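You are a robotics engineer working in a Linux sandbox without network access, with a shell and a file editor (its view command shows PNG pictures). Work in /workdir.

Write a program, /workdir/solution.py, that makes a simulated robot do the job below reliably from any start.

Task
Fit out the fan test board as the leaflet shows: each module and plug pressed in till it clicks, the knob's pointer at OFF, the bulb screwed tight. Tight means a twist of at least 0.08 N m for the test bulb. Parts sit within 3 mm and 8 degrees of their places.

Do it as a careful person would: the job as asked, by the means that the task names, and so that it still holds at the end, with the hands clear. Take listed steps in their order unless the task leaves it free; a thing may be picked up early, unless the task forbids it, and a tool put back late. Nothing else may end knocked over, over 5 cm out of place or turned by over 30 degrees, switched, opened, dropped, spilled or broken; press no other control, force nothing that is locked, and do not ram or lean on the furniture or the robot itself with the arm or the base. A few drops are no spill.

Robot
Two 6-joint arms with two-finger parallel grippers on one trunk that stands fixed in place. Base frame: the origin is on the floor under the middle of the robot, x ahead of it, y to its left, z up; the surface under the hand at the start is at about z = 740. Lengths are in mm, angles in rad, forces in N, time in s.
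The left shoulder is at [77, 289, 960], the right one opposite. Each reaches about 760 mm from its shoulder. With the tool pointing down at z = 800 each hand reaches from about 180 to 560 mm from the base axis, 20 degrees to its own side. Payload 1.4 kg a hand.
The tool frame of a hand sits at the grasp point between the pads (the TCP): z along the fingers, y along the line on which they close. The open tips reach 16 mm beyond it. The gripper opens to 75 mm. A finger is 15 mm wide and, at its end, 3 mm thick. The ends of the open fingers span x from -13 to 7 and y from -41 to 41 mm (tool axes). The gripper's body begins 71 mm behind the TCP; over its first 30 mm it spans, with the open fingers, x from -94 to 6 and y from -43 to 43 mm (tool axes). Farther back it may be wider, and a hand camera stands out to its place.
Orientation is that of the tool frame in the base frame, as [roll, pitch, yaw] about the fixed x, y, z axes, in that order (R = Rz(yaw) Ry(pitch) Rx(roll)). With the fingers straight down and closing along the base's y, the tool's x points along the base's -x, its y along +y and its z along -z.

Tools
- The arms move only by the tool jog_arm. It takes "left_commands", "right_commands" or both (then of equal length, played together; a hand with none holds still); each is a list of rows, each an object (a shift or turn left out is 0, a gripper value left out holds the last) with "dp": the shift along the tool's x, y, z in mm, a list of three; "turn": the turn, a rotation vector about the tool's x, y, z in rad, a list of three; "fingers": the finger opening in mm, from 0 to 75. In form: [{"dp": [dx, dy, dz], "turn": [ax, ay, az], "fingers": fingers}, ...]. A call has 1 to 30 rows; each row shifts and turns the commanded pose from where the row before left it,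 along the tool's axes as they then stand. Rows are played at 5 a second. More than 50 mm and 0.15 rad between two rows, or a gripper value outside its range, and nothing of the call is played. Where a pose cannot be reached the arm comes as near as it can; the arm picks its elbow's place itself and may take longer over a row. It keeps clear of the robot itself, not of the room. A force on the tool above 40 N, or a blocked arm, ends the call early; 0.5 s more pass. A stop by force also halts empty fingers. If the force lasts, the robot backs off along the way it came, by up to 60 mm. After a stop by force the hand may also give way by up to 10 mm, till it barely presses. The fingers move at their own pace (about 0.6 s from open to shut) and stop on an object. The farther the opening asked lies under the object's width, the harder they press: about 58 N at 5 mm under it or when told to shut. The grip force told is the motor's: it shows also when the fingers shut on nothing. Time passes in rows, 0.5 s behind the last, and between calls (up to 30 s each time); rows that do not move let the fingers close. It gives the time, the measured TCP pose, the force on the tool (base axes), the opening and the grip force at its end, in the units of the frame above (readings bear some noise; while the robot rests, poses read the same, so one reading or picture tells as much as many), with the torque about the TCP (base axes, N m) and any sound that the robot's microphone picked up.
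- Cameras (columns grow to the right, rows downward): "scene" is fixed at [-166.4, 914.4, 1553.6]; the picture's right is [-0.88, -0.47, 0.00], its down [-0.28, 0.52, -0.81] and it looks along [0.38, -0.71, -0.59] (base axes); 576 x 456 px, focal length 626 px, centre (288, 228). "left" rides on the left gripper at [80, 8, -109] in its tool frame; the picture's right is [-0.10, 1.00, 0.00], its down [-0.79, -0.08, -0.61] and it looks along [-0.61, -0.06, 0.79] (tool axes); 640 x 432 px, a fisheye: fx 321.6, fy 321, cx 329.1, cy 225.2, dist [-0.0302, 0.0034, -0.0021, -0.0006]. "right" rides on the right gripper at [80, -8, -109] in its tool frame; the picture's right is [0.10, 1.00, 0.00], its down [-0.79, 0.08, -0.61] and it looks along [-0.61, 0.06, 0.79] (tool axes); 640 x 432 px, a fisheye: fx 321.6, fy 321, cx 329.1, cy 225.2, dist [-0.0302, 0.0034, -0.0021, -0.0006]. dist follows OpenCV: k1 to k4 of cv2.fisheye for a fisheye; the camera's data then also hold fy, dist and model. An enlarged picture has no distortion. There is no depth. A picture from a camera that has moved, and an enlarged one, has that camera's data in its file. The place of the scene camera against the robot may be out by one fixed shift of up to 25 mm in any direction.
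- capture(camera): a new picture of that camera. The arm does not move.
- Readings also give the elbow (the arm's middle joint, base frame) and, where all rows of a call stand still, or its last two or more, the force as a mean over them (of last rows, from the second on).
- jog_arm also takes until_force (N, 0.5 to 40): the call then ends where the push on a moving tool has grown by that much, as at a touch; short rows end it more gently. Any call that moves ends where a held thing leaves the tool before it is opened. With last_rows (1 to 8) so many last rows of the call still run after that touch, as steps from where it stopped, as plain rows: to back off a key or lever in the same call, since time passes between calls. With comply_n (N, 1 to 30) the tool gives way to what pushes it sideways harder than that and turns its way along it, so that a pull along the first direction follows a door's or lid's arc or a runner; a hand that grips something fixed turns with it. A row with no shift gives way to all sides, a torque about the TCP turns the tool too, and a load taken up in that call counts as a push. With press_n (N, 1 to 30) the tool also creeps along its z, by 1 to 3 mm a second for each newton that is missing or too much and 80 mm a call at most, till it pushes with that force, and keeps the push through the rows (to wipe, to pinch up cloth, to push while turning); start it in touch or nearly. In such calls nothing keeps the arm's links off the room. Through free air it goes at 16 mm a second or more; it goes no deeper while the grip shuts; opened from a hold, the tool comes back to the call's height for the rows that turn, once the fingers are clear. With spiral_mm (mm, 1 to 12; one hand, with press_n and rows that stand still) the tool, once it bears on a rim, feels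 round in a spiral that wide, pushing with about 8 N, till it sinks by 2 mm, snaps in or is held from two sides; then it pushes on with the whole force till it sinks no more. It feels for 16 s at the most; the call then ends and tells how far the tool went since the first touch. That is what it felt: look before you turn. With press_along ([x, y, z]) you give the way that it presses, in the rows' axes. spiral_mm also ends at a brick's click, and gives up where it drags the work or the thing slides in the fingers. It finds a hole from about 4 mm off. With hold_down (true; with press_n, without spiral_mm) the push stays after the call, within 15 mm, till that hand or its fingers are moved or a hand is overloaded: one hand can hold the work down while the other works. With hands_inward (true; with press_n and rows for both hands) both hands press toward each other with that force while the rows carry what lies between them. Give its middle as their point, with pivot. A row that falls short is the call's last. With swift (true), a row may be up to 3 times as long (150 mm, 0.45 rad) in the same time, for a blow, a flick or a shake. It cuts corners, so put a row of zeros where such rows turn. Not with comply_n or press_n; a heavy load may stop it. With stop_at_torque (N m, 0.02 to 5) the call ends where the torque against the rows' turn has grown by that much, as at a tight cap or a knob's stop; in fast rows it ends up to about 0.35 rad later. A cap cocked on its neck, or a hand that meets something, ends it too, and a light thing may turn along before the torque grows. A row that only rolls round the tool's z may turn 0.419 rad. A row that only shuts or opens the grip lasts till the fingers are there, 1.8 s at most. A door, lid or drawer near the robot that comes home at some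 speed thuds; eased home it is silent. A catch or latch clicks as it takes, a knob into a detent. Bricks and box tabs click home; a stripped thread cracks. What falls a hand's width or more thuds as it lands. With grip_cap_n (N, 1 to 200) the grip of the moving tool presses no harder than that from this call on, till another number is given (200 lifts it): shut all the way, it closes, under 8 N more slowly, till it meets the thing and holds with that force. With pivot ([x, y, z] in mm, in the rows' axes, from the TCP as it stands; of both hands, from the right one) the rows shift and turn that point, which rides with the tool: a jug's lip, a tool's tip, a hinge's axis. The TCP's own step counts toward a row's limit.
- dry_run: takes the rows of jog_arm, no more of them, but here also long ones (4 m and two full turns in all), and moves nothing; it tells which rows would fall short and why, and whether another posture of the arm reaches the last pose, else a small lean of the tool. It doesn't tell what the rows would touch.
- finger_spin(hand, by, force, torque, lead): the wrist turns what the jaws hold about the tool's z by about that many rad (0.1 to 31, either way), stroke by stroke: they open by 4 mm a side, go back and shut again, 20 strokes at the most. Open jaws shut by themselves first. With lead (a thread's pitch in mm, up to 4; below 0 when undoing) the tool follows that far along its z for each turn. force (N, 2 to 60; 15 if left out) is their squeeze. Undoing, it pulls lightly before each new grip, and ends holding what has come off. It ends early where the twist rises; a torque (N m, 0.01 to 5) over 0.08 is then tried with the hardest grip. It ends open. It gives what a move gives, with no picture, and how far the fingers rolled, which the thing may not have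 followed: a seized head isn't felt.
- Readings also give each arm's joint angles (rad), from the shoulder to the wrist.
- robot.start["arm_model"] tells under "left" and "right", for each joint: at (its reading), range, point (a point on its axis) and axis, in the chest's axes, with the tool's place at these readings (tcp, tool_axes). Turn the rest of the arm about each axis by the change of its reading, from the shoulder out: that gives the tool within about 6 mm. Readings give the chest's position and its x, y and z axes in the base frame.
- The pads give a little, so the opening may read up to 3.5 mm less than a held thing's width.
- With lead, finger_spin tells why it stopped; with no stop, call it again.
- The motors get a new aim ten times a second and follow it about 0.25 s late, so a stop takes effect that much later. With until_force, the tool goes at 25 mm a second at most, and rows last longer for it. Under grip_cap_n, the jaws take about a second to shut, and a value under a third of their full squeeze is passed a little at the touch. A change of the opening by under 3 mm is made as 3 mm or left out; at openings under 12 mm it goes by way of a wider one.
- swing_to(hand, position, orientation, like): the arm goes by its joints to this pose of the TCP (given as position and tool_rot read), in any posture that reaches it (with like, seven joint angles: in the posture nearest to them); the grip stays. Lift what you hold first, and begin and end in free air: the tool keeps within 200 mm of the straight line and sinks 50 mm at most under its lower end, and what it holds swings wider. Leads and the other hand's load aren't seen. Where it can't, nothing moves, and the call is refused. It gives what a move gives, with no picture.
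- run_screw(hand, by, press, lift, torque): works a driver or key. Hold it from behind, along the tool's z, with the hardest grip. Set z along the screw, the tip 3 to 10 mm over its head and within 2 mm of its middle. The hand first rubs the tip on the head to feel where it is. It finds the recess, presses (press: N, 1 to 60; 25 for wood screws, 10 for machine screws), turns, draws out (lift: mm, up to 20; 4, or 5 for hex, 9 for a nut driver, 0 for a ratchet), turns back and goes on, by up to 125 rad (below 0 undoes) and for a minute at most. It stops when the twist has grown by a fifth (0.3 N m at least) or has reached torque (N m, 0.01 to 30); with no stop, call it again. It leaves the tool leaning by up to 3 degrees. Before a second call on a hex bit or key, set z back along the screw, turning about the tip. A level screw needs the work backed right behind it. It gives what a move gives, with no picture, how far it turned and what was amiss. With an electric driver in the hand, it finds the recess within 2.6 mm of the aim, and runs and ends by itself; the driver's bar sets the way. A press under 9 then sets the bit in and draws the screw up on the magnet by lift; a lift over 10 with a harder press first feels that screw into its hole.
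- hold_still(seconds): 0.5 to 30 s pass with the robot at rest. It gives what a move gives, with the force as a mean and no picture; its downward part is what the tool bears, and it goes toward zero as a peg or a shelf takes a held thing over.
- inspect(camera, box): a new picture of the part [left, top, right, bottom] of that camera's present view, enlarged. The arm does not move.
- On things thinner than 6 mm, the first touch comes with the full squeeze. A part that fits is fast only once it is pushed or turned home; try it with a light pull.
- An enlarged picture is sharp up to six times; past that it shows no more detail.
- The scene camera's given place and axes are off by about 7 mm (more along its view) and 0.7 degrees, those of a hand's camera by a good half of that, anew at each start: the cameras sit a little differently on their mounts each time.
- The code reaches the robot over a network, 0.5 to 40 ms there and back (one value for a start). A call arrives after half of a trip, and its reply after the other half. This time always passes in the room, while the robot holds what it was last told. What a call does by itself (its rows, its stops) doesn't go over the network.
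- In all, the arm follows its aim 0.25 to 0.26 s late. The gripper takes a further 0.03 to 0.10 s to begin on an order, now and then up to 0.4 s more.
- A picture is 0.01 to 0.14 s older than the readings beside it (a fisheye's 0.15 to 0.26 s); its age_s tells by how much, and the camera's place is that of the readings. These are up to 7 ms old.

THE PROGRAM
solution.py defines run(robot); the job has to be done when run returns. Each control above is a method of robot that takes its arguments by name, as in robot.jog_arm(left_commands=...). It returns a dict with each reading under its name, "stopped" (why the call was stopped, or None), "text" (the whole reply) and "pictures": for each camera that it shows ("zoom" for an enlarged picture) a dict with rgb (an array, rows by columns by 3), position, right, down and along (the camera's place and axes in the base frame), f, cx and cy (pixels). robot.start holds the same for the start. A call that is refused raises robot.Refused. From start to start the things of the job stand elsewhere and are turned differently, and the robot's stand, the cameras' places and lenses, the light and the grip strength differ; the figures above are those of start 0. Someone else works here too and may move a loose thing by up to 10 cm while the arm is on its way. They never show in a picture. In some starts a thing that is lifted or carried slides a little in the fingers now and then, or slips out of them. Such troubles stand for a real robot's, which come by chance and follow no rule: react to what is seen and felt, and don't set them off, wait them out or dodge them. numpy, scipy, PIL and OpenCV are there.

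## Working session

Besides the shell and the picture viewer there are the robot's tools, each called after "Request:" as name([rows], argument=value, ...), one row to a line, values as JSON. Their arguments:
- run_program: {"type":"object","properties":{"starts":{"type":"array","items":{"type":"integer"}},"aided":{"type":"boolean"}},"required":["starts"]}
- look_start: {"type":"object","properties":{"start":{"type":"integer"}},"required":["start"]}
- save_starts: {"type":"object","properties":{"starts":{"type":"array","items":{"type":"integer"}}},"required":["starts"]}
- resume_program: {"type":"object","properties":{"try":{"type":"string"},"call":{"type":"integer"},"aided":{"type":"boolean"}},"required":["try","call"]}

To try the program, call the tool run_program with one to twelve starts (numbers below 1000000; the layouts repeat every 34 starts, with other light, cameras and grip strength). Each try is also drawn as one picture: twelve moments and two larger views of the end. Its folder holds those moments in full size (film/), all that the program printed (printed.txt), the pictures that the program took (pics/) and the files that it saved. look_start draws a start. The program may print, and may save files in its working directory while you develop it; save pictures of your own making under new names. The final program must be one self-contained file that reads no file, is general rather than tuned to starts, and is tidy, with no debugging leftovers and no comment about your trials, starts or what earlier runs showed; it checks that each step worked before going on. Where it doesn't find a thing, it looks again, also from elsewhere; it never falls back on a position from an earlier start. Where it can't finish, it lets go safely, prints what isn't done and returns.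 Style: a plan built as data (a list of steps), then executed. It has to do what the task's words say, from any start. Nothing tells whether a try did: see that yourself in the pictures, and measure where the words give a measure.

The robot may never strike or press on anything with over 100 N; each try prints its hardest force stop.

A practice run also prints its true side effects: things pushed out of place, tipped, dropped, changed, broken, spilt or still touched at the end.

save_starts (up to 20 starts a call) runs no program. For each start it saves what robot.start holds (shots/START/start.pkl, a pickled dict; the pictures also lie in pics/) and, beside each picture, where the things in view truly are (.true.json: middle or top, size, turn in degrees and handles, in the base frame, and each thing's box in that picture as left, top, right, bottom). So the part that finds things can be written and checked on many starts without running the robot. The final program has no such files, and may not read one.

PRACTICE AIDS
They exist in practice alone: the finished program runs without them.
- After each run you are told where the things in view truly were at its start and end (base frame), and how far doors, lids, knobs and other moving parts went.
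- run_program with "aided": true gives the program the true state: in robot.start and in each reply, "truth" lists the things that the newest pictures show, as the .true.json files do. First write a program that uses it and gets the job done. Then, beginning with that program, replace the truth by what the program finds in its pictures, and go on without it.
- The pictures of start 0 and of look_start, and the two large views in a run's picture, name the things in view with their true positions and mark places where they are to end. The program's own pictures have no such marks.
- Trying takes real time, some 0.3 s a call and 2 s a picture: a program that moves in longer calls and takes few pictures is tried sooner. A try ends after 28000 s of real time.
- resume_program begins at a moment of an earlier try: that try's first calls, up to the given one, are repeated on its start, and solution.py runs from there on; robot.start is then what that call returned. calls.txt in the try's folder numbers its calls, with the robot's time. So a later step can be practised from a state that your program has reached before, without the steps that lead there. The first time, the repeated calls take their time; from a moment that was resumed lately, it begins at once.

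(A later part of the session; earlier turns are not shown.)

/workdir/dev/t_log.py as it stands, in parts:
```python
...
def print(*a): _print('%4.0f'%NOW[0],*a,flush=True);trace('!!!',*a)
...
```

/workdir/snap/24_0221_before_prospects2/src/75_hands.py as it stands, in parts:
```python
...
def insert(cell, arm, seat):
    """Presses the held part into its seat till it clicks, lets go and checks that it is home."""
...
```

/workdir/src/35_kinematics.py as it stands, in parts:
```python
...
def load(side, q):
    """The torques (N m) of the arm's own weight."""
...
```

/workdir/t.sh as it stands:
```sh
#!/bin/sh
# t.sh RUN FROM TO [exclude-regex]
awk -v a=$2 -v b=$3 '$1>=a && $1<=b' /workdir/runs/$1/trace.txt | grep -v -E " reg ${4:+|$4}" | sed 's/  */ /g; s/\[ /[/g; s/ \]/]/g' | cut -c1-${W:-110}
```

```bash
cd /workdir && ./t.sh 041_start57 225 720 | grep -v "reg \|held 0" | cut -c1-150
```

```text
 226 settled 0.2 [0.1 0. 0.4 -0.2 -0.1 0.]
 226 seen [-0.9 0.1 -0. -0. 0.1 -0.]
 231 settled 3.4 [1.3 -0.1 0.3 -0. -0.4 0.]
 231 seen [1.2 -0.3 0.4 -0. -0.3 0.]
 235 settled 0.7 [0. 0.2 0.1 0.1 -0.1 0.]
 238 leaned [-1.9 -1.9 -5.6 0.3 0.6 -0.2]
 242 F 13 [-0.7 -2.1 -0. -0. 0. -0.3] -1 
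 243 F 20 [-1.7 -2.8 -1.1 0.1 -0.1 -0.3] 0 
 248 ===== capacitor socket
 248 capacitor socket left cost 1.2 37@-27 w44 
 252 locate 0.95 shown 1.00 [0.2 -1.6 0.8 -1. 0.7 -0.2]
 260 at grip [1.3 0.4 0.2 0.1 -0.4 0.3] 59.8 44.0
 263 carry ['enter 1.4']
 271 seen [2.4 -0.9 18.4 -0.3 -1.4 -0.1]
 279 settled 3.0 [-1.9 -0.6 -3.5 0. 0.9 -0.2]
 281 seen [-3.4 0.5 -4.3 -0.1 0.9 -0.]
 288 settled 4.5 [3.2 -2.3 9.8 -0.8 -0.4 0.1]
 290 seen [2.7 -0.8 10.2 -0.8 -0.3 0.1]
 295 settled 1.0 [0.1 0.2 0.9 -0.5 0. -0.]
 296 seen [0.4 -0.4 0.6 -0.3 0. -0.]
 296 settled 0.8 [0.4 -0.4 0.6 -0.3 0. -0.]
 300 leaned [-1. 7.5 -1. 1.6 0.6 0.5]
 301 leaned [-1. 6.3 -1.9 1.5 0.3 0.3]
 304 missed [-0.6 7.1 -1. 2.1 0.3 0.5]
 307 seen [3. 5.4 8.1 1.5 -1. 0.5]
 313 settled 0.9 [-0.4 0.4 -0.4 0. -0.6 0.]
 314 seen [-0.6 0.7 -1.4 -0. -0.5 0.]
 320 settled 3.4 [-1.3 0.9 -0.3 -0.8 0. 0.1]
 322 seen [-0.8 -1. 0.8 -0.8 -0.1 0.]
 327 settled 2.1 [2.1 -0.7 4.7 -0.7 -1. -0.1]
 329 seen [2. -0.3 4.3 -0.7 -1. -0.1]
 335 settled 0.5 [-0. -0.2 -0.2 -0.2 0.3 -0.]
 336 seen [-1.6 0.6 -0.7 -0.3 0.4 0.]
 341 settled 7.2 [6.5 -2.7 15.9 -0.3 -1.6 0.]
 343 seen [6.7 -0.6 16.4 -0.2 -1.6 0.2]
 353 settled 2.2 [-1.1 0.7 -4.7 -0.1 0.2 0.1]
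 355 seen [-0.5 -0.3 -5.2 -0.3 0.2 0.1]
 363 settled 7.9 [-3.1 0.7 -1.1 0. 1.1 -0.]
 364 seen [-4.1 0.3 -1.4 -0.1 1.1 -0.1]
 372 settled 9.4 [5.4 -2.8 7.3 -0.6 -0.9 -0.3]
 374 seen [4.1 -2.5 7.7 -0.6 -0.9 -0.3]
 381 settled 6.7 [1.4 -0.5 -3.5 0.2 0.8 -0.3]
 383 seen [-2.5 3.3 -4.2 0.8 0.7 -0.1]
 383 !!! capacitor socket: out of reach
 383 carry ['enter 4.3', 'hand_over inf', 'put_down 5.3']
 385 seen [-2.4 3.4 -4.1 0.7 0.7 -0.1]
 385 !!! capacitor socket: out of reach
 385 carry ['enter 7.3', 'hand_over inf', 'put_down 5.3']
 400 put [5.5 0.1 -0.2 -0.1 -1. 0.4]
 403 capacitor socket left cost 0.9 45@29 w44 
 405 locate 0.94 shown 1.00 [-0.1 -0.3 0. 0. -0.3 0.5]
 411 at grip [-0.5 0.4 0.9 -0.4 0.2 0.1] 60.4 44.0
 414 carry ['enter 0.8']
 423 seen [-0.2 0.4 17.6 -0. -0.7 0.]
 430 settled 3.7 [0.3 1.4 -0.9 -0.4 0.6 0.1]
 431 seen [0.2 0.4 -0.2 -0.5 0.4 0.]
 432 settled 0.6 [-0.2 -0.2 0.1 -0.7 0.5 -0.1]
 436 leaned [2.8 1.2 0.3 0.4 0.7 0.2]
 437 leaned [1.4 -0. -0.3 0.4 0.9 0.]
 440 missed [10.2 0.1 12. -0.2 -0.8 0.4]
 444 seen [-2. -1.7 16.9 0. -0.2 -0.2]
 451 settled 3.5 [1. -1. -0.9 -0.6 -0.3 -0.1]
 453 seen [0.2 -2. -0.7 -0.7 -0.3 -0.2]
 458 settled 3.1 [-0.9 0.2 0.8 -0.4 0.1 0.]
 460 seen [-0.4 -0.3 1.7 -0.3 -0. -0.]
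 463 settled 0.7 [0.3 0.1 0.9 0.9 -0.5 0.1]
 466 leaned [0.5 4.1 -1.4 2.3 0. 0.5]
 468 leaned [1.1 5.1 -2. 2.2 0.1 0.6]
 470 missed [3. 3.3 4.4 2.4 -0.6 0.6]
 476 vantage 1.42 right [-0.8 -0.5 0.2] 260.0
 478 seen [-0.1 4.2 3.6 2.6 -0.5 0.5]
 484 settled 0.5 [-0.4 0.2 -1.1 -0.2 0.1 0.]
 486 seen [-0.8 -0.1 -0.7 -0.2 0.1 0.]
 490 settled 2.8 [-0.1 -1. 0.4 -1. 0.1 -0.1]
 492 seen [0.4 -0.8 1.1 -0.9 0.1 -0.]
 496 settled 1.0 [-0.4 -0.1 -2.1 -0.6 0.7 -0.]
 499 leaned [2.1 1.5 -0.6 -0. 0.6 0.2]
 501 leaned [1.1 1.1 -1.1 0.1 0.8 -0.]
 503 missed [1.5 2. 0.2 0.5 0.7 0.1]
 507 seen [3.2 1.5 4.1 0.3 0. 0.1]
 513 settled 11.2 [2.7 3.9 0.3 -0.9 0. 0.4]
 515 seen [1.6 2.2 -1. -0.9 0.1 0.2]
 519 settled 4.6 [2.7 0.8 3.9 0.4 -0.7 0.2]
 521 seen [4.7 2.3 5.2 0.4 -0.9 0.4]
 527 settled 0.5 [-0.3 -0. -1.2 -0.4 0.1 -0.1]
 528 seen [-0.4 0.1 -1.7 -0.4 0.1 -0.1]
 528 settled 0.8 [-0.4 0.1 -1.7 -0.4 0.1 -0.1]
 532 leaned [2.2 2.1 0.2 0.4 -0.1 0.2]
 533 leaned [3.8 4.8 -0.7 0.4 -0.2 0.4]
 536 missed [2.4 3.4 0.1 0. -0.2 0.4]
 539 seen [4. 3. 3.9 -0.2 -0.9 0.4]
 548 settled 6.2 [0.4 -2.3 1.6 0.4 -0.6 -0.2]
 549 seen [0.7 -1.3 1.3 0.4 -0.6 -0.1]
 555 settled 5.7 [-0.8 -2. -0.2 -0.1 0.6 -0.3]
 556 seen [-1.8 -2.5 -0.1 -0.1 0.6 -0.3]
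 560 settled 0.7 [-0.1 -0.1 -1.2 0.9 0.7 -0.]
 562 seen [-0.6 -1.2 -1.9 0.6 1.4 0.2]
 568 settled 3.4 [1.4 -0.6 0.9 0.7 0.6 -0.1]
 570 seen [1.8 -0.3 1.1 0.8 0.7 -0.1]
 575 settled 12.8 [6.9 -2.3 8.4 0.1 -0.3 -0.1]
 576 seen [7.1 -3. 9.3 0.1 -0.4 0.1]
 585 settled 0.7 [-0.7 0.3 -1.6 0.2 0.3 -0.1]
 586 seen [-0.3 -2.5 -2.2 0.1 -0. -0.5]
 591 settled 1.9 [-1.4 0.6 -2.6 0.5 0.6 -0.1]
 592 seen [-1.4 0.9 -2.1 0.5 0.3 -0.1]
 597 settled 1.0 [-0.5 0.2 -0.5 0.2 0.3 -0.]
 600 leaned [1.7 1.8 -0.2 1.3 0.2 0.2]
 602 leaned [1.2 2.1 -0.5 1.3 0.2 0.1]
 604 missed [5.1 2.8 4.1 0.8 -0.3 0.5]
 606 !!! capacitor socket: the capacitor socket won't enter
 606 carry ['enter 3.9']
 608 seen [7.7 5.2 13.2 0.8 -1.2 0.6]
 616 settled 2.8 [0.7 0.4 -1.2 -1. 0.2 0.]
 617 seen [-0.2 0.2 -2. -1. 0.3 0.]
 617 settled 1.0 [-0.2 0.2 -2. -1. 0.3 0.]
 620 leaned [-0.7 -0.5 -4.7 -0.4 0.3 -0.1]
 624 F 13 [-1. -1.2 0.6 -0.4 0.3 -0.2] -1 
 626 F 20 [-2.4 -3.8 -0.5 -0.4 0.1 -0.4] 0 
 635 ===== two-pin socket
 635 two-pin socket right cost 0.5 23@5 w32 
 644 locate 0.85 shown 1.00 [0. 1. -0.4 -0.7 0.2 -0.2]
 648 at grip [-0. -0.1 -0.9 0.1 -0.3 -0.1] 48.5 32.0
 651 carry ['enter 0.4']
 656 seen [-2.9 -0.6 15.2 -0.2 0.5 -0.1]
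 663 settled 1.5 [-0.3 -0.1 0.8 -0.1 -0.1 0.]
 663 seen [-0.7 -0.3 0.7 -0.1 0. 0.1]
 668 settled 0.6 [0.5 0.3 1. -0. -0.2 0.1]
 671 leaned [-0.9 -1.7 -0.9 -0.4 0.5 -0.]
 672 leaned [-0.8 -1. -15.2 -0.3 0.4 0.]
 676 F 13 [0.4 -0.5 0.8 0.1 -0.2 0.] -1 
 677 F 20 [0.5 -1.3 -0.3 0. -0.1 -0.1] 0 
 682 ===== three-pin socket
 682 three-pin socket left cost 0.1 0@-99 w48 
 694 locate 0.90 shown 1.00 [-0.6 0.4 0. 0.7 0.2 -0.]
 699 at grip [-1. 0.7 0.2 0. 0. -0.] 64.3 48.0
 702 carry ['enter inf', 'hand_over inf', 'put_down 4.1']
 713 put [1.3 0.9 -0.8 -0.1 0. -0.]
 716 three-pin socket right cost 0.4 14@30 w48 
```

```bash
cd /workdir && cat src/35_kinematics.py src/60_cell.py; python3 - <<'EOF'
import pickle,numpy as np
np.set_printoptions(precision=2,suppress=True,linewidth=170)
import sys;sys.path.insert(0,'/workdir')
L=pickle.load(open('/workdir/runs/041_start55/log.pkl','rb'))
for c in L['calls']:
    t=c['reply']['time_s']
    if 287<t<296 or 303<t<309 or 588<t<597: print('%.1f'%t,c['hand'],c['cmd'],c['q'],c['reply'].get(c['hand']+'_position'),c['reply'].get(c['hand']+'_elbow'),c['reply']['stopped'])
EOF
grep -n "out of reach" runs/041_start55/calls.txt | cut -c1-400 | head
```

```text
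# ---------------------------------------------------------------- the arms' geometry

SIDES = {"left": 1, "right": -1}
DOWN = np.diag([-1.0, 1.0, -1.0])
JOINT_LOW = np.array([-2.5, -1.45, 0.5, -1.49, 0.1, -2.01])
JOINT_HIGH = np.array([1.12, 1.98, 2.95, 1.49, 3.04, 2.01])
FOREARM, FOREARM_RISE = math.hypot(245, 60), math.atan2(60, 245)
GEAR_GIVE = np.radians([0, 0.05, 0, 0.31, 0.88, 0])


def chain(side, q):
    """The tool's pose, and a point and the axis of each joint, at the joint angles q."""
    R1 = rz(-side * q[..., 0])
    R2, R3, R4 = (R1 @ ry(q[..., 1:k + 2].sum(-1) - k * np.pi / 2) for k in range(3))
    R6 = R4 @ rx(side * (q[..., 4] - np.pi / 2)) @ rz(side * q[..., 5])
    p1 = np.broadcast_to([60, 300.0 * side, 960], R1.shape[:-1])
    p2 = p1 + 20 * R1[..., 0]
    p3 = p2 + 264 * R2[..., 2]
    p4 = p3 + R3 @ [245, 0, 60]
    p5 = p4 - 74 * R4[..., 2]
    axes = [-side * R1[..., 2], R1[..., 1], R1[..., 1], R1[..., 1], side * R4[..., 0], side * R6[..., 2]]
    return frame(R6 @ DOWN, p5 + R6 @ [-44, 0, -166.3]), np.stack([p1, p2, p3, p4, p5, p5], -2), np.stack(axes, -2)


def angles(side, T):
    """The joint angles, elbow up, that give the tool's pose T; NaN beyond the arm's length."""
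    wrist = apply(T, [-44, 0, -166.3]) - [60, 300.0 * side, 960]
    bearing = heading(wrist)
    R = rz(-bearing) @ T[..., :3, :3] @ DOWN
    pitch, roll = np.arctan2(R[..., 0, 2], R[..., 2, 2]), -np.arcsin(np.clip(R[..., 1, 2], -1, 1))
    spin = heading((rx(-roll) @ ry(-pitch) @ R)[..., 0])
    out, up = norm(wrist[..., :2]) - 20 + 74 * np.sin(pitch), wrist[..., 2] + 74 * np.cos(pitch)
    cosine = (out * out + up * up - 264 ** 2 - FOREARM ** 2) / (2 * 264 * FOREARM)
    bend = np.arccos(np.where(abs(cosine) < 1, cosine, np.nan))
    shoulder = np.arctan2(out, up) - np.arctan2(FOREARM * np.sin(bend), 264 + FOREARM * cosine)
    elbow = bend + FOREARM_RISE
    return np.stack([-side * bearing, shoulder, elbow, wrap(pitch - shoulder - elbow + np.pi), side * roll + np.pi / 2, side * spin], -1)


def jacobian(side, q, point=(0, 0, 0)):
    """How a point of the tool's frame shifts, and the tool turns, with each joint."""
    T, points, axes = chain(side, q)
    return np.concatenate([np.cross(axes, apply(T, point)[..., None, :] - points), axes], -1).swapaxes(-1, -2)


def load(side, q):
    """The torques (N m) of the arm's own weight."""
    T, points, axes = chain(side, q)
    weights = np.triu(np.tile([0, 1.4, 1.0, 0.47, 0.4, 0.8], (6, 1))) * 9.81e-3
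    centres = np.concatenate([(points[..., :-1, :] + points[..., 1:, :]) / 2, apply(T, [[-38, 0, -100]])], -2)
    moments = weights @ centres - weights.sum(1)[:, None] * points
    return axes[..., 1] * moments[..., 0] - axes[..., 0] * moments[..., 1]


def sag(side, q):
    """How far the gears give under that weight."""
    torque = load(side, q)
    return GEAR_GIVE * torque + np.radians([0, 0, 0, 0.11, 0, 0]) * np.tanh(torque / 0.05)


def stretch(q):
    """From 0 to 1, how nearly straight the elbow is."""
    return np.interp(q[..., 2], [0.5, 0.75, 0.95], [1, 0.55, 0])


def pointing(position, yaw=0.0, tilt=0.0):
    """A tool pose with the fingers closing level, leaning by tilt from straight down towards yaw."""
    return frame(rz(yaw) @ ry(-tilt) @ DOWN, position)


class Calibration:
    """What lies between an arm's readings and where it really is: joint zeros, camera mount and base."""

    SPREAD = np.r_[np.radians([1.5, 1, 1, 3, 1.5, 1.5]), 2.2, 2.2, 5, np.radians([0.35] * 3), 3, 3, 5, np.radians([0.4, 0.5])]

    def __init__(self, side, errors=np.zeros(17)):
        self.side, self.errors = side, errors
        right, along = unit(np.array([-0.0979 * side, 0.9952, 0])), unit(np.array([-0.6095, -0.06 * side, 0.7905]))
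        down = unit(np.cross(along, right))
        self.mount = frame(np.c_[np.cross(down, along), down, along], [80, 8 * side, -109.3]) @ twist(errors[6:12])
        shoulder = shift(60, 300 * side, 960)
        self.base = shoulder @ twist(np.r_[errors[12:16], errors[16] + math.radians(-1.2), 0]) @ inv(shoulder)

    def tool(self, q):
        return self.base @ chain(self.side, q + self.errors[:6] + sag(self.side, q))[0]

    def joints(self, T):
        """The joint readings at which the tool truly has the pose T; NaN out of reach."""
        q = angles(self.side, inv(self.base) @ T) - self.errors[:6]
        q = q - sag(self.side, q)
        return np.where(((q > JOINT_LOW) & (q < JOINT_HIGH)).all(-1, keepdims=True), q, np.nan)


# The pose in which a hand's camera has seen the board or, with own, the fingers of that hand.
Sighting = namedtuple("Sighting", "hand q seen own information")


def calibrate(sightings, board):
    """Fits both arms' errors and the level board's pose to the sightings."""
    def misfit(hand, errors, moved):
        model = Calibration(SIDES[hand], errors)
        q, seen, own = (np.array([s[k] for s in sightings if s.hand == hand]) for k in (1, 2, 3))
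        due = np.where(own[:, None, None], np.eye(4), inv(model.tool(q)) @ board @ frame(rz(moved[3]), moved[:3]))
        return twist_of(inv(model.mount @ seen) @ due)

    x, step, slop = np.zeros(38), 1e-5, np.radians([0.08, 0.04, 0.04, 0.04, 0.05, 0.05])
    spread = np.r_[Calibration.SPREAD, Calibration.SPREAD, 100, 100, 1e-3, 1]
    for _ in range(8):
        normal, push = np.diag(1 / spread ** 2), -x / spread ** 2
        for hand in sorted({s.hand for s in sightings}):
            index = np.r_[np.arange(17) + 17 * list(SIDES).index(hand), 34:38]
            r = np.stack([misfit(hand, y[:17], y[17:]) for y in x[index] + np.vstack([np.zeros(21), np.eye(21) * step])], -1)
            for s, off, J in zip([s for s in sightings if s.hand == hand], r[..., 0], (r[..., 1:] - r[..., :1]) / step):
                loose = J[:, :6] @ np.c_[np.diag(slop), np.radians([0, -1, 2, -1, 0, 0]) * (0.72 / s.q[2]) ** 4]
                W = np.linalg.inv(np.linalg.inv(s.information) + loose @ loose.T)
                W = W / (1 + off @ W @ off / 12)
                normal[np.ix_(index, index)] += J.T @ W @ J
                push[index] -= J.T @ W @ off
        x = x + np.linalg.solve(normal, push)
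    models = {hand: Calibration(side, x[17 * k:17 * k + 17]) for k, (hand, side) in enumerate(SIDES.items())}
    return models, board @ frame(rz(x[37]), x[34:37])


# ---------------------------------------------------------------- both arms in the room

SIGHT = unit(np.array([-0.3, 0, 0.95]))


class Cell:
    """The two arms, what they hold and what stands round them."""

    def __init__(self, robot):
        self.arms = [Arm(robot, hand) for hand in SIDES]
        self.board, self.fixed, self.parts, self.fitted = np.eye(4), [], [], []
        self.last_seen, self.tried, self.shunned, self.at_hand, self.ghosts = None, None, [], [], []
        self.due = 0
        self.rng = np.random.default_rng(0)

    @property
    def clicks(self):
        return sum(arm.clicks for arm in self.arms)

    def other(self, arm):
        return self.arms[arm is self.arms[0]]

    def around(self, part):
        return [t for t in self.fixed + self.parts if t is not part]

    def holder(self, part):
        return next((arm for arm in self.arms if arm.part is part), None)

    def forget(self, part):
        self.parts.remove(part)
        self.last_seen = part.middle
        self.ghosts.append(part.middle)

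    def shun(self):
        """Takes note that the last grip didn't lead anywhere."""
        self.shunned += [self.tried] * (self.tried is not None)

    def balls(self, arm, q, gap=None):
        centres, radii = arm_balls(arm.model, q, arm.gap if gap is None else gap)
        if arm.part:
            corners = arm.part.shape.corners[::1 + len(arm.part.shape.corners) // 40]
            centres = np.concatenate([centres, apply(arm.model.tool(q) @ arm.held, corners)], -2)
            radii = np.r_[radii, np.zeros(len(corners))]
        return centres, radii

    def room(self, arm, q, gap=None):
        """How near the arm comes to anything, at each of the joint angles q."""
        balls, other = self.balls(arm, q, gap), self.other(arm)
        return np.minimum(clearance(*balls, self.around(arm.part)), apart(*balls, *self.balls(other, other.q)) - 12)

    def travel(self, arm, goal, fingers=None):
        """Takes the arm to the joint angles goal, on a way that keeps clear of everything."""
        gap = arm.gap if fingers is None else max(fingers, arm.gap)
        ends = np.array([arm.q, goal])
        tight, tools = self.room(arm, ends, gap), arm.model.tool(ends)

        def passable(growth, a, b):
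            q = np.linspace(a, b, 3 + int(abs(b - a).max() / 0.035))
            away = cdist(arm.model.tool(q)[:, :3, 3], tools[:, :3, 3]) + 150 * cdist(q, ends)
            return (self.room(arm, q, gap) > np.minimum((tight - 1 + growth * away).min(1), 22)).all()

        lifts = np.array([shift(z=up) @ T @ shift(z=-back) for T in tools for up, back in grid([0, 30, 70, 120, 180], [0, 50])[1:]])
        hubs = arm.model.joints(pointing(self.rng.uniform([250, -150, 950], [480, 330, 1060], (40, 3)) * [1, arm.side, 1],
                                         self.rng.uniform(-1.5, 1.5, 40), self.rng.uniform(0, 0.7, 40)))
        nodes = np.vstack([arm.model.joints(lifts), hubs, ends + [0.2, 0, 0, 0, 0, 0]])
        nodes = nodes[np.isfinite(nodes).all(1)]
        nodes = np.vstack([ends, nodes[self.room(arm, nodes, gap) > min(8, *tight)]])
        way = next(filter(None, (lazy_route(nodes, partial(passable, growth)) for growth in (0.12, 0.05, 0))), None)
        if way is None:
            raise Trouble("no clear way")
        for node in nodes[way[1:]]:
            arm.follow(np.linspace(arm.q, node, 12), 180, fingers)

    def park(self, arm):
        home = np.radians([-20 if arm.side > 0 else -5, -20, 111, 76, 90, 0])
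        if abs(arm.q - home).max() > 0.05:
            self.travel(arm, home)
            arm.anchor()

    def outlooks(self, arm, target, distances):
        """Joint angles, clear of everything, from which the arm's camera sees the target past the fingers."""
        yaw, tilt, distance = grid(np.radians(np.arange(-165, 180, 15)), np.radians(np.arange(-30, 61, 10)), distances).T
        q = arm.model.joints(pointing(target, yaw, tilt) @ frame(p=-np.outer(distance, SIGHT) - arm.model.mount[:3, 3]))
        q = q[q[:, 2] > 0.65]
        return q[self.room(arm, q) > 25]


290.5 right [-0.52 -0.06  2.57  0.68  1.58  1.02] [-0.51 -0.06  2.58  0.69  1.58  1.03] [213.8, -346.1, 820.3] [65.0, -302.9, 1224.1] None
292.3 right [-0.53  0.04  2.62  0.53  1.57  1.01] [-0.53  0.04  2.62  0.53  1.57  1.01] [218.4, -349.2, 795.9] [86.0, -315.0, 1224.1] None
293.0 right [-0.53  0.04  2.62  0.53  1.57  1.01] [-0.53  0.04  2.62  0.53  1.57  1.01] [217.7, -348.9, 795.3] [86.0, -315.0, 1224.1] None
293.8 right [-0.53  0.04  2.62  0.53  1.57  1.01] [-0.52  0.04  2.62  0.53  1.57  1.01] [219.9, -349.1, 795.9] [86.0, -315.0, 1224.1] None
306.0 right [-0.06 -0.17  2.67  0.69  1.57 -1.66] [-0.06 -0.17  2.67  0.69  1.57 -1.66] [216.8, -353.2, 819.2] [35.0, -298.0, 1220.1] None
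307.7 right [-0.05 -0.09  2.71  0.56  1.57 -1.65] [-0.04 -0.09  2.71  0.56  1.57 -1.65] [221.2, -351.0, 800.2] [56.0, -300.0, 1223.0] None
308.4 right [-0.05 -0.09  2.71  0.56  1.57 -1.65] [-0.05 -0.09  2.71  0.56  1.57 -1.65] [221.4, -351.4, 799.7] [57.0, -299.9, 1223.3] None
588.1 left [ 0.98  0.17  2.29  0.51  1.41 -0.64] [ 0.96  0.17  2.29  0.51  1.41 -0.64] [213.3, 77.3, 822.2] [96.9, 246.9, 1220.0] None
590.9 left [ 0.92  0.18  2.45  0.24  1.31 -0.67] [ 0.91  0.18  2.45  0.24  1.32 -0.66] [212.6, 77.5, 791.8] [102.1, 245.9, 1220.0] None
592.1 left [ 0.9   0.18  2.45  0.24  1.3  -0.66] [ 0.91  0.18  2.45  0.24  1.29 -0.66] [211.2, 76.4, 792.5] [102.1, 245.9, 1220.0] None
593.4 left [ 0.92  0.23  2.47  0.17  1.31 -0.66] [ 0.91  0.23  2.47  0.17  1.31 -0.66] [212.6, 75.2, 779.8] [108.0, 237.0, 1217.1] None
594.2 left [ 0.92  0.23  2.47  0.17  1.31 -0.66] [ 0.91  0.23  2.47  0.17  1.31 -0.66] [212.4, 75.0, 779.8] [108.0, 237.0, 1217.1] None
594.9 left [ 0.92  0.23  2.47  0.17  1.31 -0.66] [ 0.91  0.23  2.47  0.17  1.31 -0.66] [214.0, 74.9, 780.2] [109.1, 236.9, 1217.2] None
```

```bash
cd /workdir && python3 - <<'EOF'
import pickle,numpy as np
np.set_printoptions(precision=2,suppress=True,linewidth=190)
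L=pickle.load(open('/workdir/runs/041_start57/log.pkl','rb'))
print({k:np.degrees(v[:6]) for k,v in L['errors'].items()})
for c in L['calls']:
    t=c['reply']['time_s']
    if 268<t<302 or 420<t<452: print('%.1f'%t,c['hand'],np.degrees(c['q']),np.degrees(c['cmd']-c['q']),c['reply']['stopped'])
EOF
sed -n 1,66p src/65_plan.py
```

```text
{'left': array([-0.64, -0.01,  0.28,  3.04,  0.06, -0.93]), 'right': array([ 0.62, -0.32,  0.  ,  0.96, -0.6 , -4.06])}
269.7 left [ 24.66  66.32  36.5   54.17  55.61 -58.6 ] [-0.45 -0.9   0.65  0.29 -0.47  0.17] None
271.2 left [ 24.65  66.3   36.5   54.28  55.63 -58.59] [-0.43 -0.89  0.65  0.17 -0.48  0.16] None
273.3 left [ 24.58  69.17  35.93  53.53  55.28 -58.39] [-0.36 -1.66  0.63 -0.54 -0.17 -0.  ] None
274.8 left [ 24.58  68.38  35.51  53.9   55.3  -58.39] [-0.36 -0.47  0.15 -0.29 -0.18  0.03] None
276.3 left [ 24.58  69.67  34.72  54.93  55.55 -58.6 ] [-0.36 -1.57  0.52 -1.03 -0.41  0.21] None
277.9 left [ 24.58  69.41  33.53  54.91  54.96 -58.6 ] [-0.36 -0.91  0.93 -0.44  0.14  0.15] None
279.4 left [ 24.58  69.59  34.72  54.86  54.95 -58.48] [-0.36 -0.55 -1.46  0.42  0.19  0.02] None
280.9 left [ 24.42  69.58  34.77  54.86  54.93 -58.49] [-0.19 -0.53 -1.51  0.43  0.21  0.03] None
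282.6 left [ 24.47  69.42  35.95  53.46  55.14 -58.51] [-0.34 -0.8  -1.87  0.91  0.05  0.01] None
284.1 left [ 24.47  65.93  39.06  52.77  55.63 -58.51] [-0.36  1.93 -3.42  0.5  -0.47  0.03] None
285.6 left [ 24.47  67.4   35.92  51.93  55.54 -58.51] [-0.36 -1.06  2.84 -0.9  -0.32  0.03] None
287.2 left [ 24.47  69.86  33.69  54.85  55.27 -58.32] [-0.36 -2.06  1.93 -1.56 -0.03 -0.06] None
288.3 left [ 24.37  69.86  31.31  56.47  54.88 -58.31] [-0.44 -0.69  2.08 -1.7  -0.28 -0.18] None
289.8 left [ 24.38  69.8   31.53  56.46  54.89 -58.33] [-0.45 -0.62  1.86 -1.69 -0.29 -0.16] None
291.7 left [ 24.45  69.94  34.    54.6   55.51 -58.33] [ 0.5  -0.82 -0.76  0.13 -0.25 -0.07] None
293.2 left [ 24.45  69.49  35.02  54.61  54.74 -58.48] [ 0.33 -0.53 -1.35 -0.2  -0.02  0.09] None
294.8 left [ 24.45  69.31  34.48  54.51  55.   -58.48] [ 0.33 -0.84  0.2  -0.78 -0.3   0.03] None
296.3 left [ 24.46  69.25  34.52  54.52  55.01 -58.39] [ 0.31 -0.78  0.17 -0.79 -0.3  -0.05] None
297.9 left [ 24.46  68.51  33.58  54.17  55.01 -58.39] [ 0.33  0.78  0.6   0.02 -0.21  0.03] None
299.5 left [ 24.34  69.06  35.53  55.05  56.58 -58.5 ] [ 0.11  1.73 -0.46  1.04  1.29  0.1 ] None
301.0 left [ 24.45  68.84  36.2   54.4   56.58 -58.61] [-0.13  4.96  1.96  3.65  5.18 -0.1 ] None
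421.2 left [ 22.64  61.05  49.1   44.76  48.92 -58.32] [-0.41 -0.27 -0.71  0.19 -0.51  0.04] None
422.7 left [ 22.65  61.04  49.09  44.77  48.91 -58.34] [-0.42 -0.27 -0.71  0.18 -0.5   0.06] None
424.8 left [ 22.63  63.22  48.48  44.23  48.47 -58.31] [-0.4  -0.82  0.35 -1.31 -0.13  0.01] None
425.9 left [ 22.63  63.22  48.29  44.11  48.7  -58.31] [-0.38 -0.7  -0.07 -0.71 -0.29 -0.01] None
427.0 left [ 22.63  63.22  48.14  44.11  49.42 -58.31] [ 0.5  -0.7  -0.11 -0.48 -0.42 -0.01] None
428.6 left [ 22.63  63.73  48.14  44.11  48.55 -58.31] [ 0.3  -0.91 -0.26 -0.48 -0.15 -0.01] None
429.7 left [ 22.27  63.73  48.14  44.11  48.01 -58.31] [-0.2  -0.7  -0.26 -0.47 -0.21 -0.01] None
431.2 left [ 22.26  63.72  48.13  44.    48.01 -58.33] [-0.19 -0.69 -0.25 -0.36 -0.21  0.01] None
432.5 left [ 22.26  63.72  48.13  44.    47.79 -58.33] [-0.38 -0.7  -0.26 -0.48 -0.21 -0.01] None
434.0 left [ 22.26  64.81  46.18  44.73  47.79 -58.33] [-0.38 -1.1   1.7  -1.2  -0.31 -0.  ] None
435.5 left [ 22.35  65.01  46.    45.41  48.82 -58.34] [-0.13  2.09  1.6   1.21  2.66 -0.07] None
437.1 left [ 22.49  65.21  45.72  45.74  48.73 -58.39] [-0.18  3.48  2.44  2.63  5.52 -0.09] None
438.0 left [ 22.17  64.87  44.09  45.99  49.14 -58.33] [ 0.28 -0.36  1.38 -0.72 -0.71 -0.07] None
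439.5 left [ 22.3   64.96  43.78  46.33  49.17 -58.39] [ 0.15 -0.46  1.69 -1.06 -0.74 -0.01] None
441.1 left [ 22.35  64.7   41.71  47.61  49.08 -58.39] [-0.44 -0.64  0.82 -0.58 -0.21 -0.01] None
442.7 left [ 23.16  62.03  47.23  46.33  49.12 -58.31] [-0.17 -1.02  0.57 -0.85 -0.41  0.02] None
444.2 left [ 23.14  62.03  47.23  46.33  49.12 -58.31] [-0.15 -1.02  0.57 -0.85 -0.41  0.02] None
446.3 left [ 22.97  62.77  48.89  43.47  49.11 -58.33] [-0.52 -0.08 -0.74 -0.02 -0.42 -0.  ] None
447.8 left [ 22.97  63.29  48.89  44.2   49.21 -58.33] [-0.41 -0.86 -0.26 -1.11 -0.18 -0.01] None
449.0 left [ 22.97  63.29  49.12  42.59  49.3  -58.33] [-0.41 -0.7  -0.49  0.5  -0.3  -0.01] None
450.1 left [ 22.41  63.29  49.12  42.77  48.15 -58.31] [-0.11 -0.7  -0.26 -0.01  0.06  0.06] None
451.2 left [ 22.77  63.29  49.12  42.87  48.53 -58.31] [ 0.11 -0.7  -0.26 -0.12 -0.63 -0.01] None
# ---------------------------------------------------------------- choosing grips

Seat = namedtuple("Seat", "pose depth")
REGRIP, HAND_OVER = 3.0, 3.5


def slant_costs(tools):
    return 0.9 * np.arccos(np.clip(-tools[..., 2, 2], -1, 1)) ** 2 + 4 * tools[..., 2, 1] ** 2


def guessed_cost(pose):
    """What it may cost to go on from a part that is set down so, if no way on is known yet: the more upright, the less."""
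    return 13 - 3 * pose[2, 2]


def grip_costs(things, arm, tools, widths, depth=0, slack=0.0):
    """How awkward it is for the arm to come straight down to each of the tool poses: on the table, or so deep into a seat."""
    costs = np.full(tools.shape[:-2], np.inf)
    index = np.nonzero(((tools[..., 2, 2] < -0.31) & (abs(tools[..., 2, 1]) < 0.36) | (slack > 0)) & np.isfinite(widths))
    q, above = arm.model.joints(np.array([tools[index], shift(z=depth + 22 if depth else 45) @ tools[index]]))
    left = spare(q, above)
    good = left.min(1) > 0.04 - 0.012 * slack
    index, q, left = tuple(k[good] for k in index), q[good], left[good]
    for chunk in np.array_split(np.arange(len(q)), 1 + len(q) // 1500):
        where = tuple(k[chunk] for k in index)
        gaps = np.minimum(np.broadcast_to(widths, costs.shape)[where] + (4 if depth else 8), 78)
        centres, radii = arm_balls(arm.model, q[chunk], gaps)
        fingers = clearance(centres[:, radii == 0], 0, things, 8)
        sideways = clearance(centres[:, radii == 0] + 5 * UP, 0, things, 8)
        body = clearance(centres[:, radii > 0], radii[radii > 0], things, 20)
        cost = (slant_costs(tools[where]) + 0.6 * np.exp(-left[chunk] / 0.15).sum(1) + 1.5 * np.exp(-sideways / 2.5)
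                + 1.2 * np.exp(-body / 7) + 1.1 * stretch(q[chunk]))
        costs[where] = np.where((fingers + slack > 1.5) & (body + slack > 3), cost, np.inf)
    return costs


def twins(part, seat):
    """The part's poses in its seat that look alike."""
    return seat.pose @ frame(rz(np.linspace(0, 2 * np.pi, LOOKS[part.kind][1] or 24, endpoint=False)))


def nearest_twin(part, seat):
    return max(twins(part, seat), key=lambda goal: goal[:3, 0] @ part.pose[:3, 0])


def in_seat(part, seat):
    off = offset(nearest_twin(part, seat), part.pose)
    return norm(off[:2]) < 5 and off[2] < seat.depth - 2 and norm(off[3:]) < 0.3


def seatings(cell, arm, seat):
    """The held part's poses in its seat, and what each costs in the grip that it is in."""
    goals = twins(arm.part, seat)
    return goals, grip_costs(cell.around(arm.part), arm, goals @ inv(arm.held), arm.gap, seat.depth, 2.5)


def free_spots(cell, part):
    """A few places on the table, spread out, with room for a part and the fingers."""
    places = apply(cell.board, at(grid(np.arange(-300, 301, 15), np.arange(-225, 60, 15)), TABLE - PLATE + 16))
    room = clearance(places[:, None], part.shape.radius, [t for t in cell.around(part) if t.kind != "table"], 45)
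    merit = np.where(room > 6, room - 0.25 * np.maximum(abs(places[:, 0] - 390) - 50, 0) - 0.06 * abs(places[:, 1]), -np.inf)
    chosen = []
    while len(chosen) < 5 and np.isfinite(merit.max()):
        chosen.append(places[merit.argmax()] * [1, 1, 0] + TABLE * UP)
        merit[norm(places[:, :2] - chosen[-1][:2]) < 70] = -np.inf
    return np.array(chosen)
```

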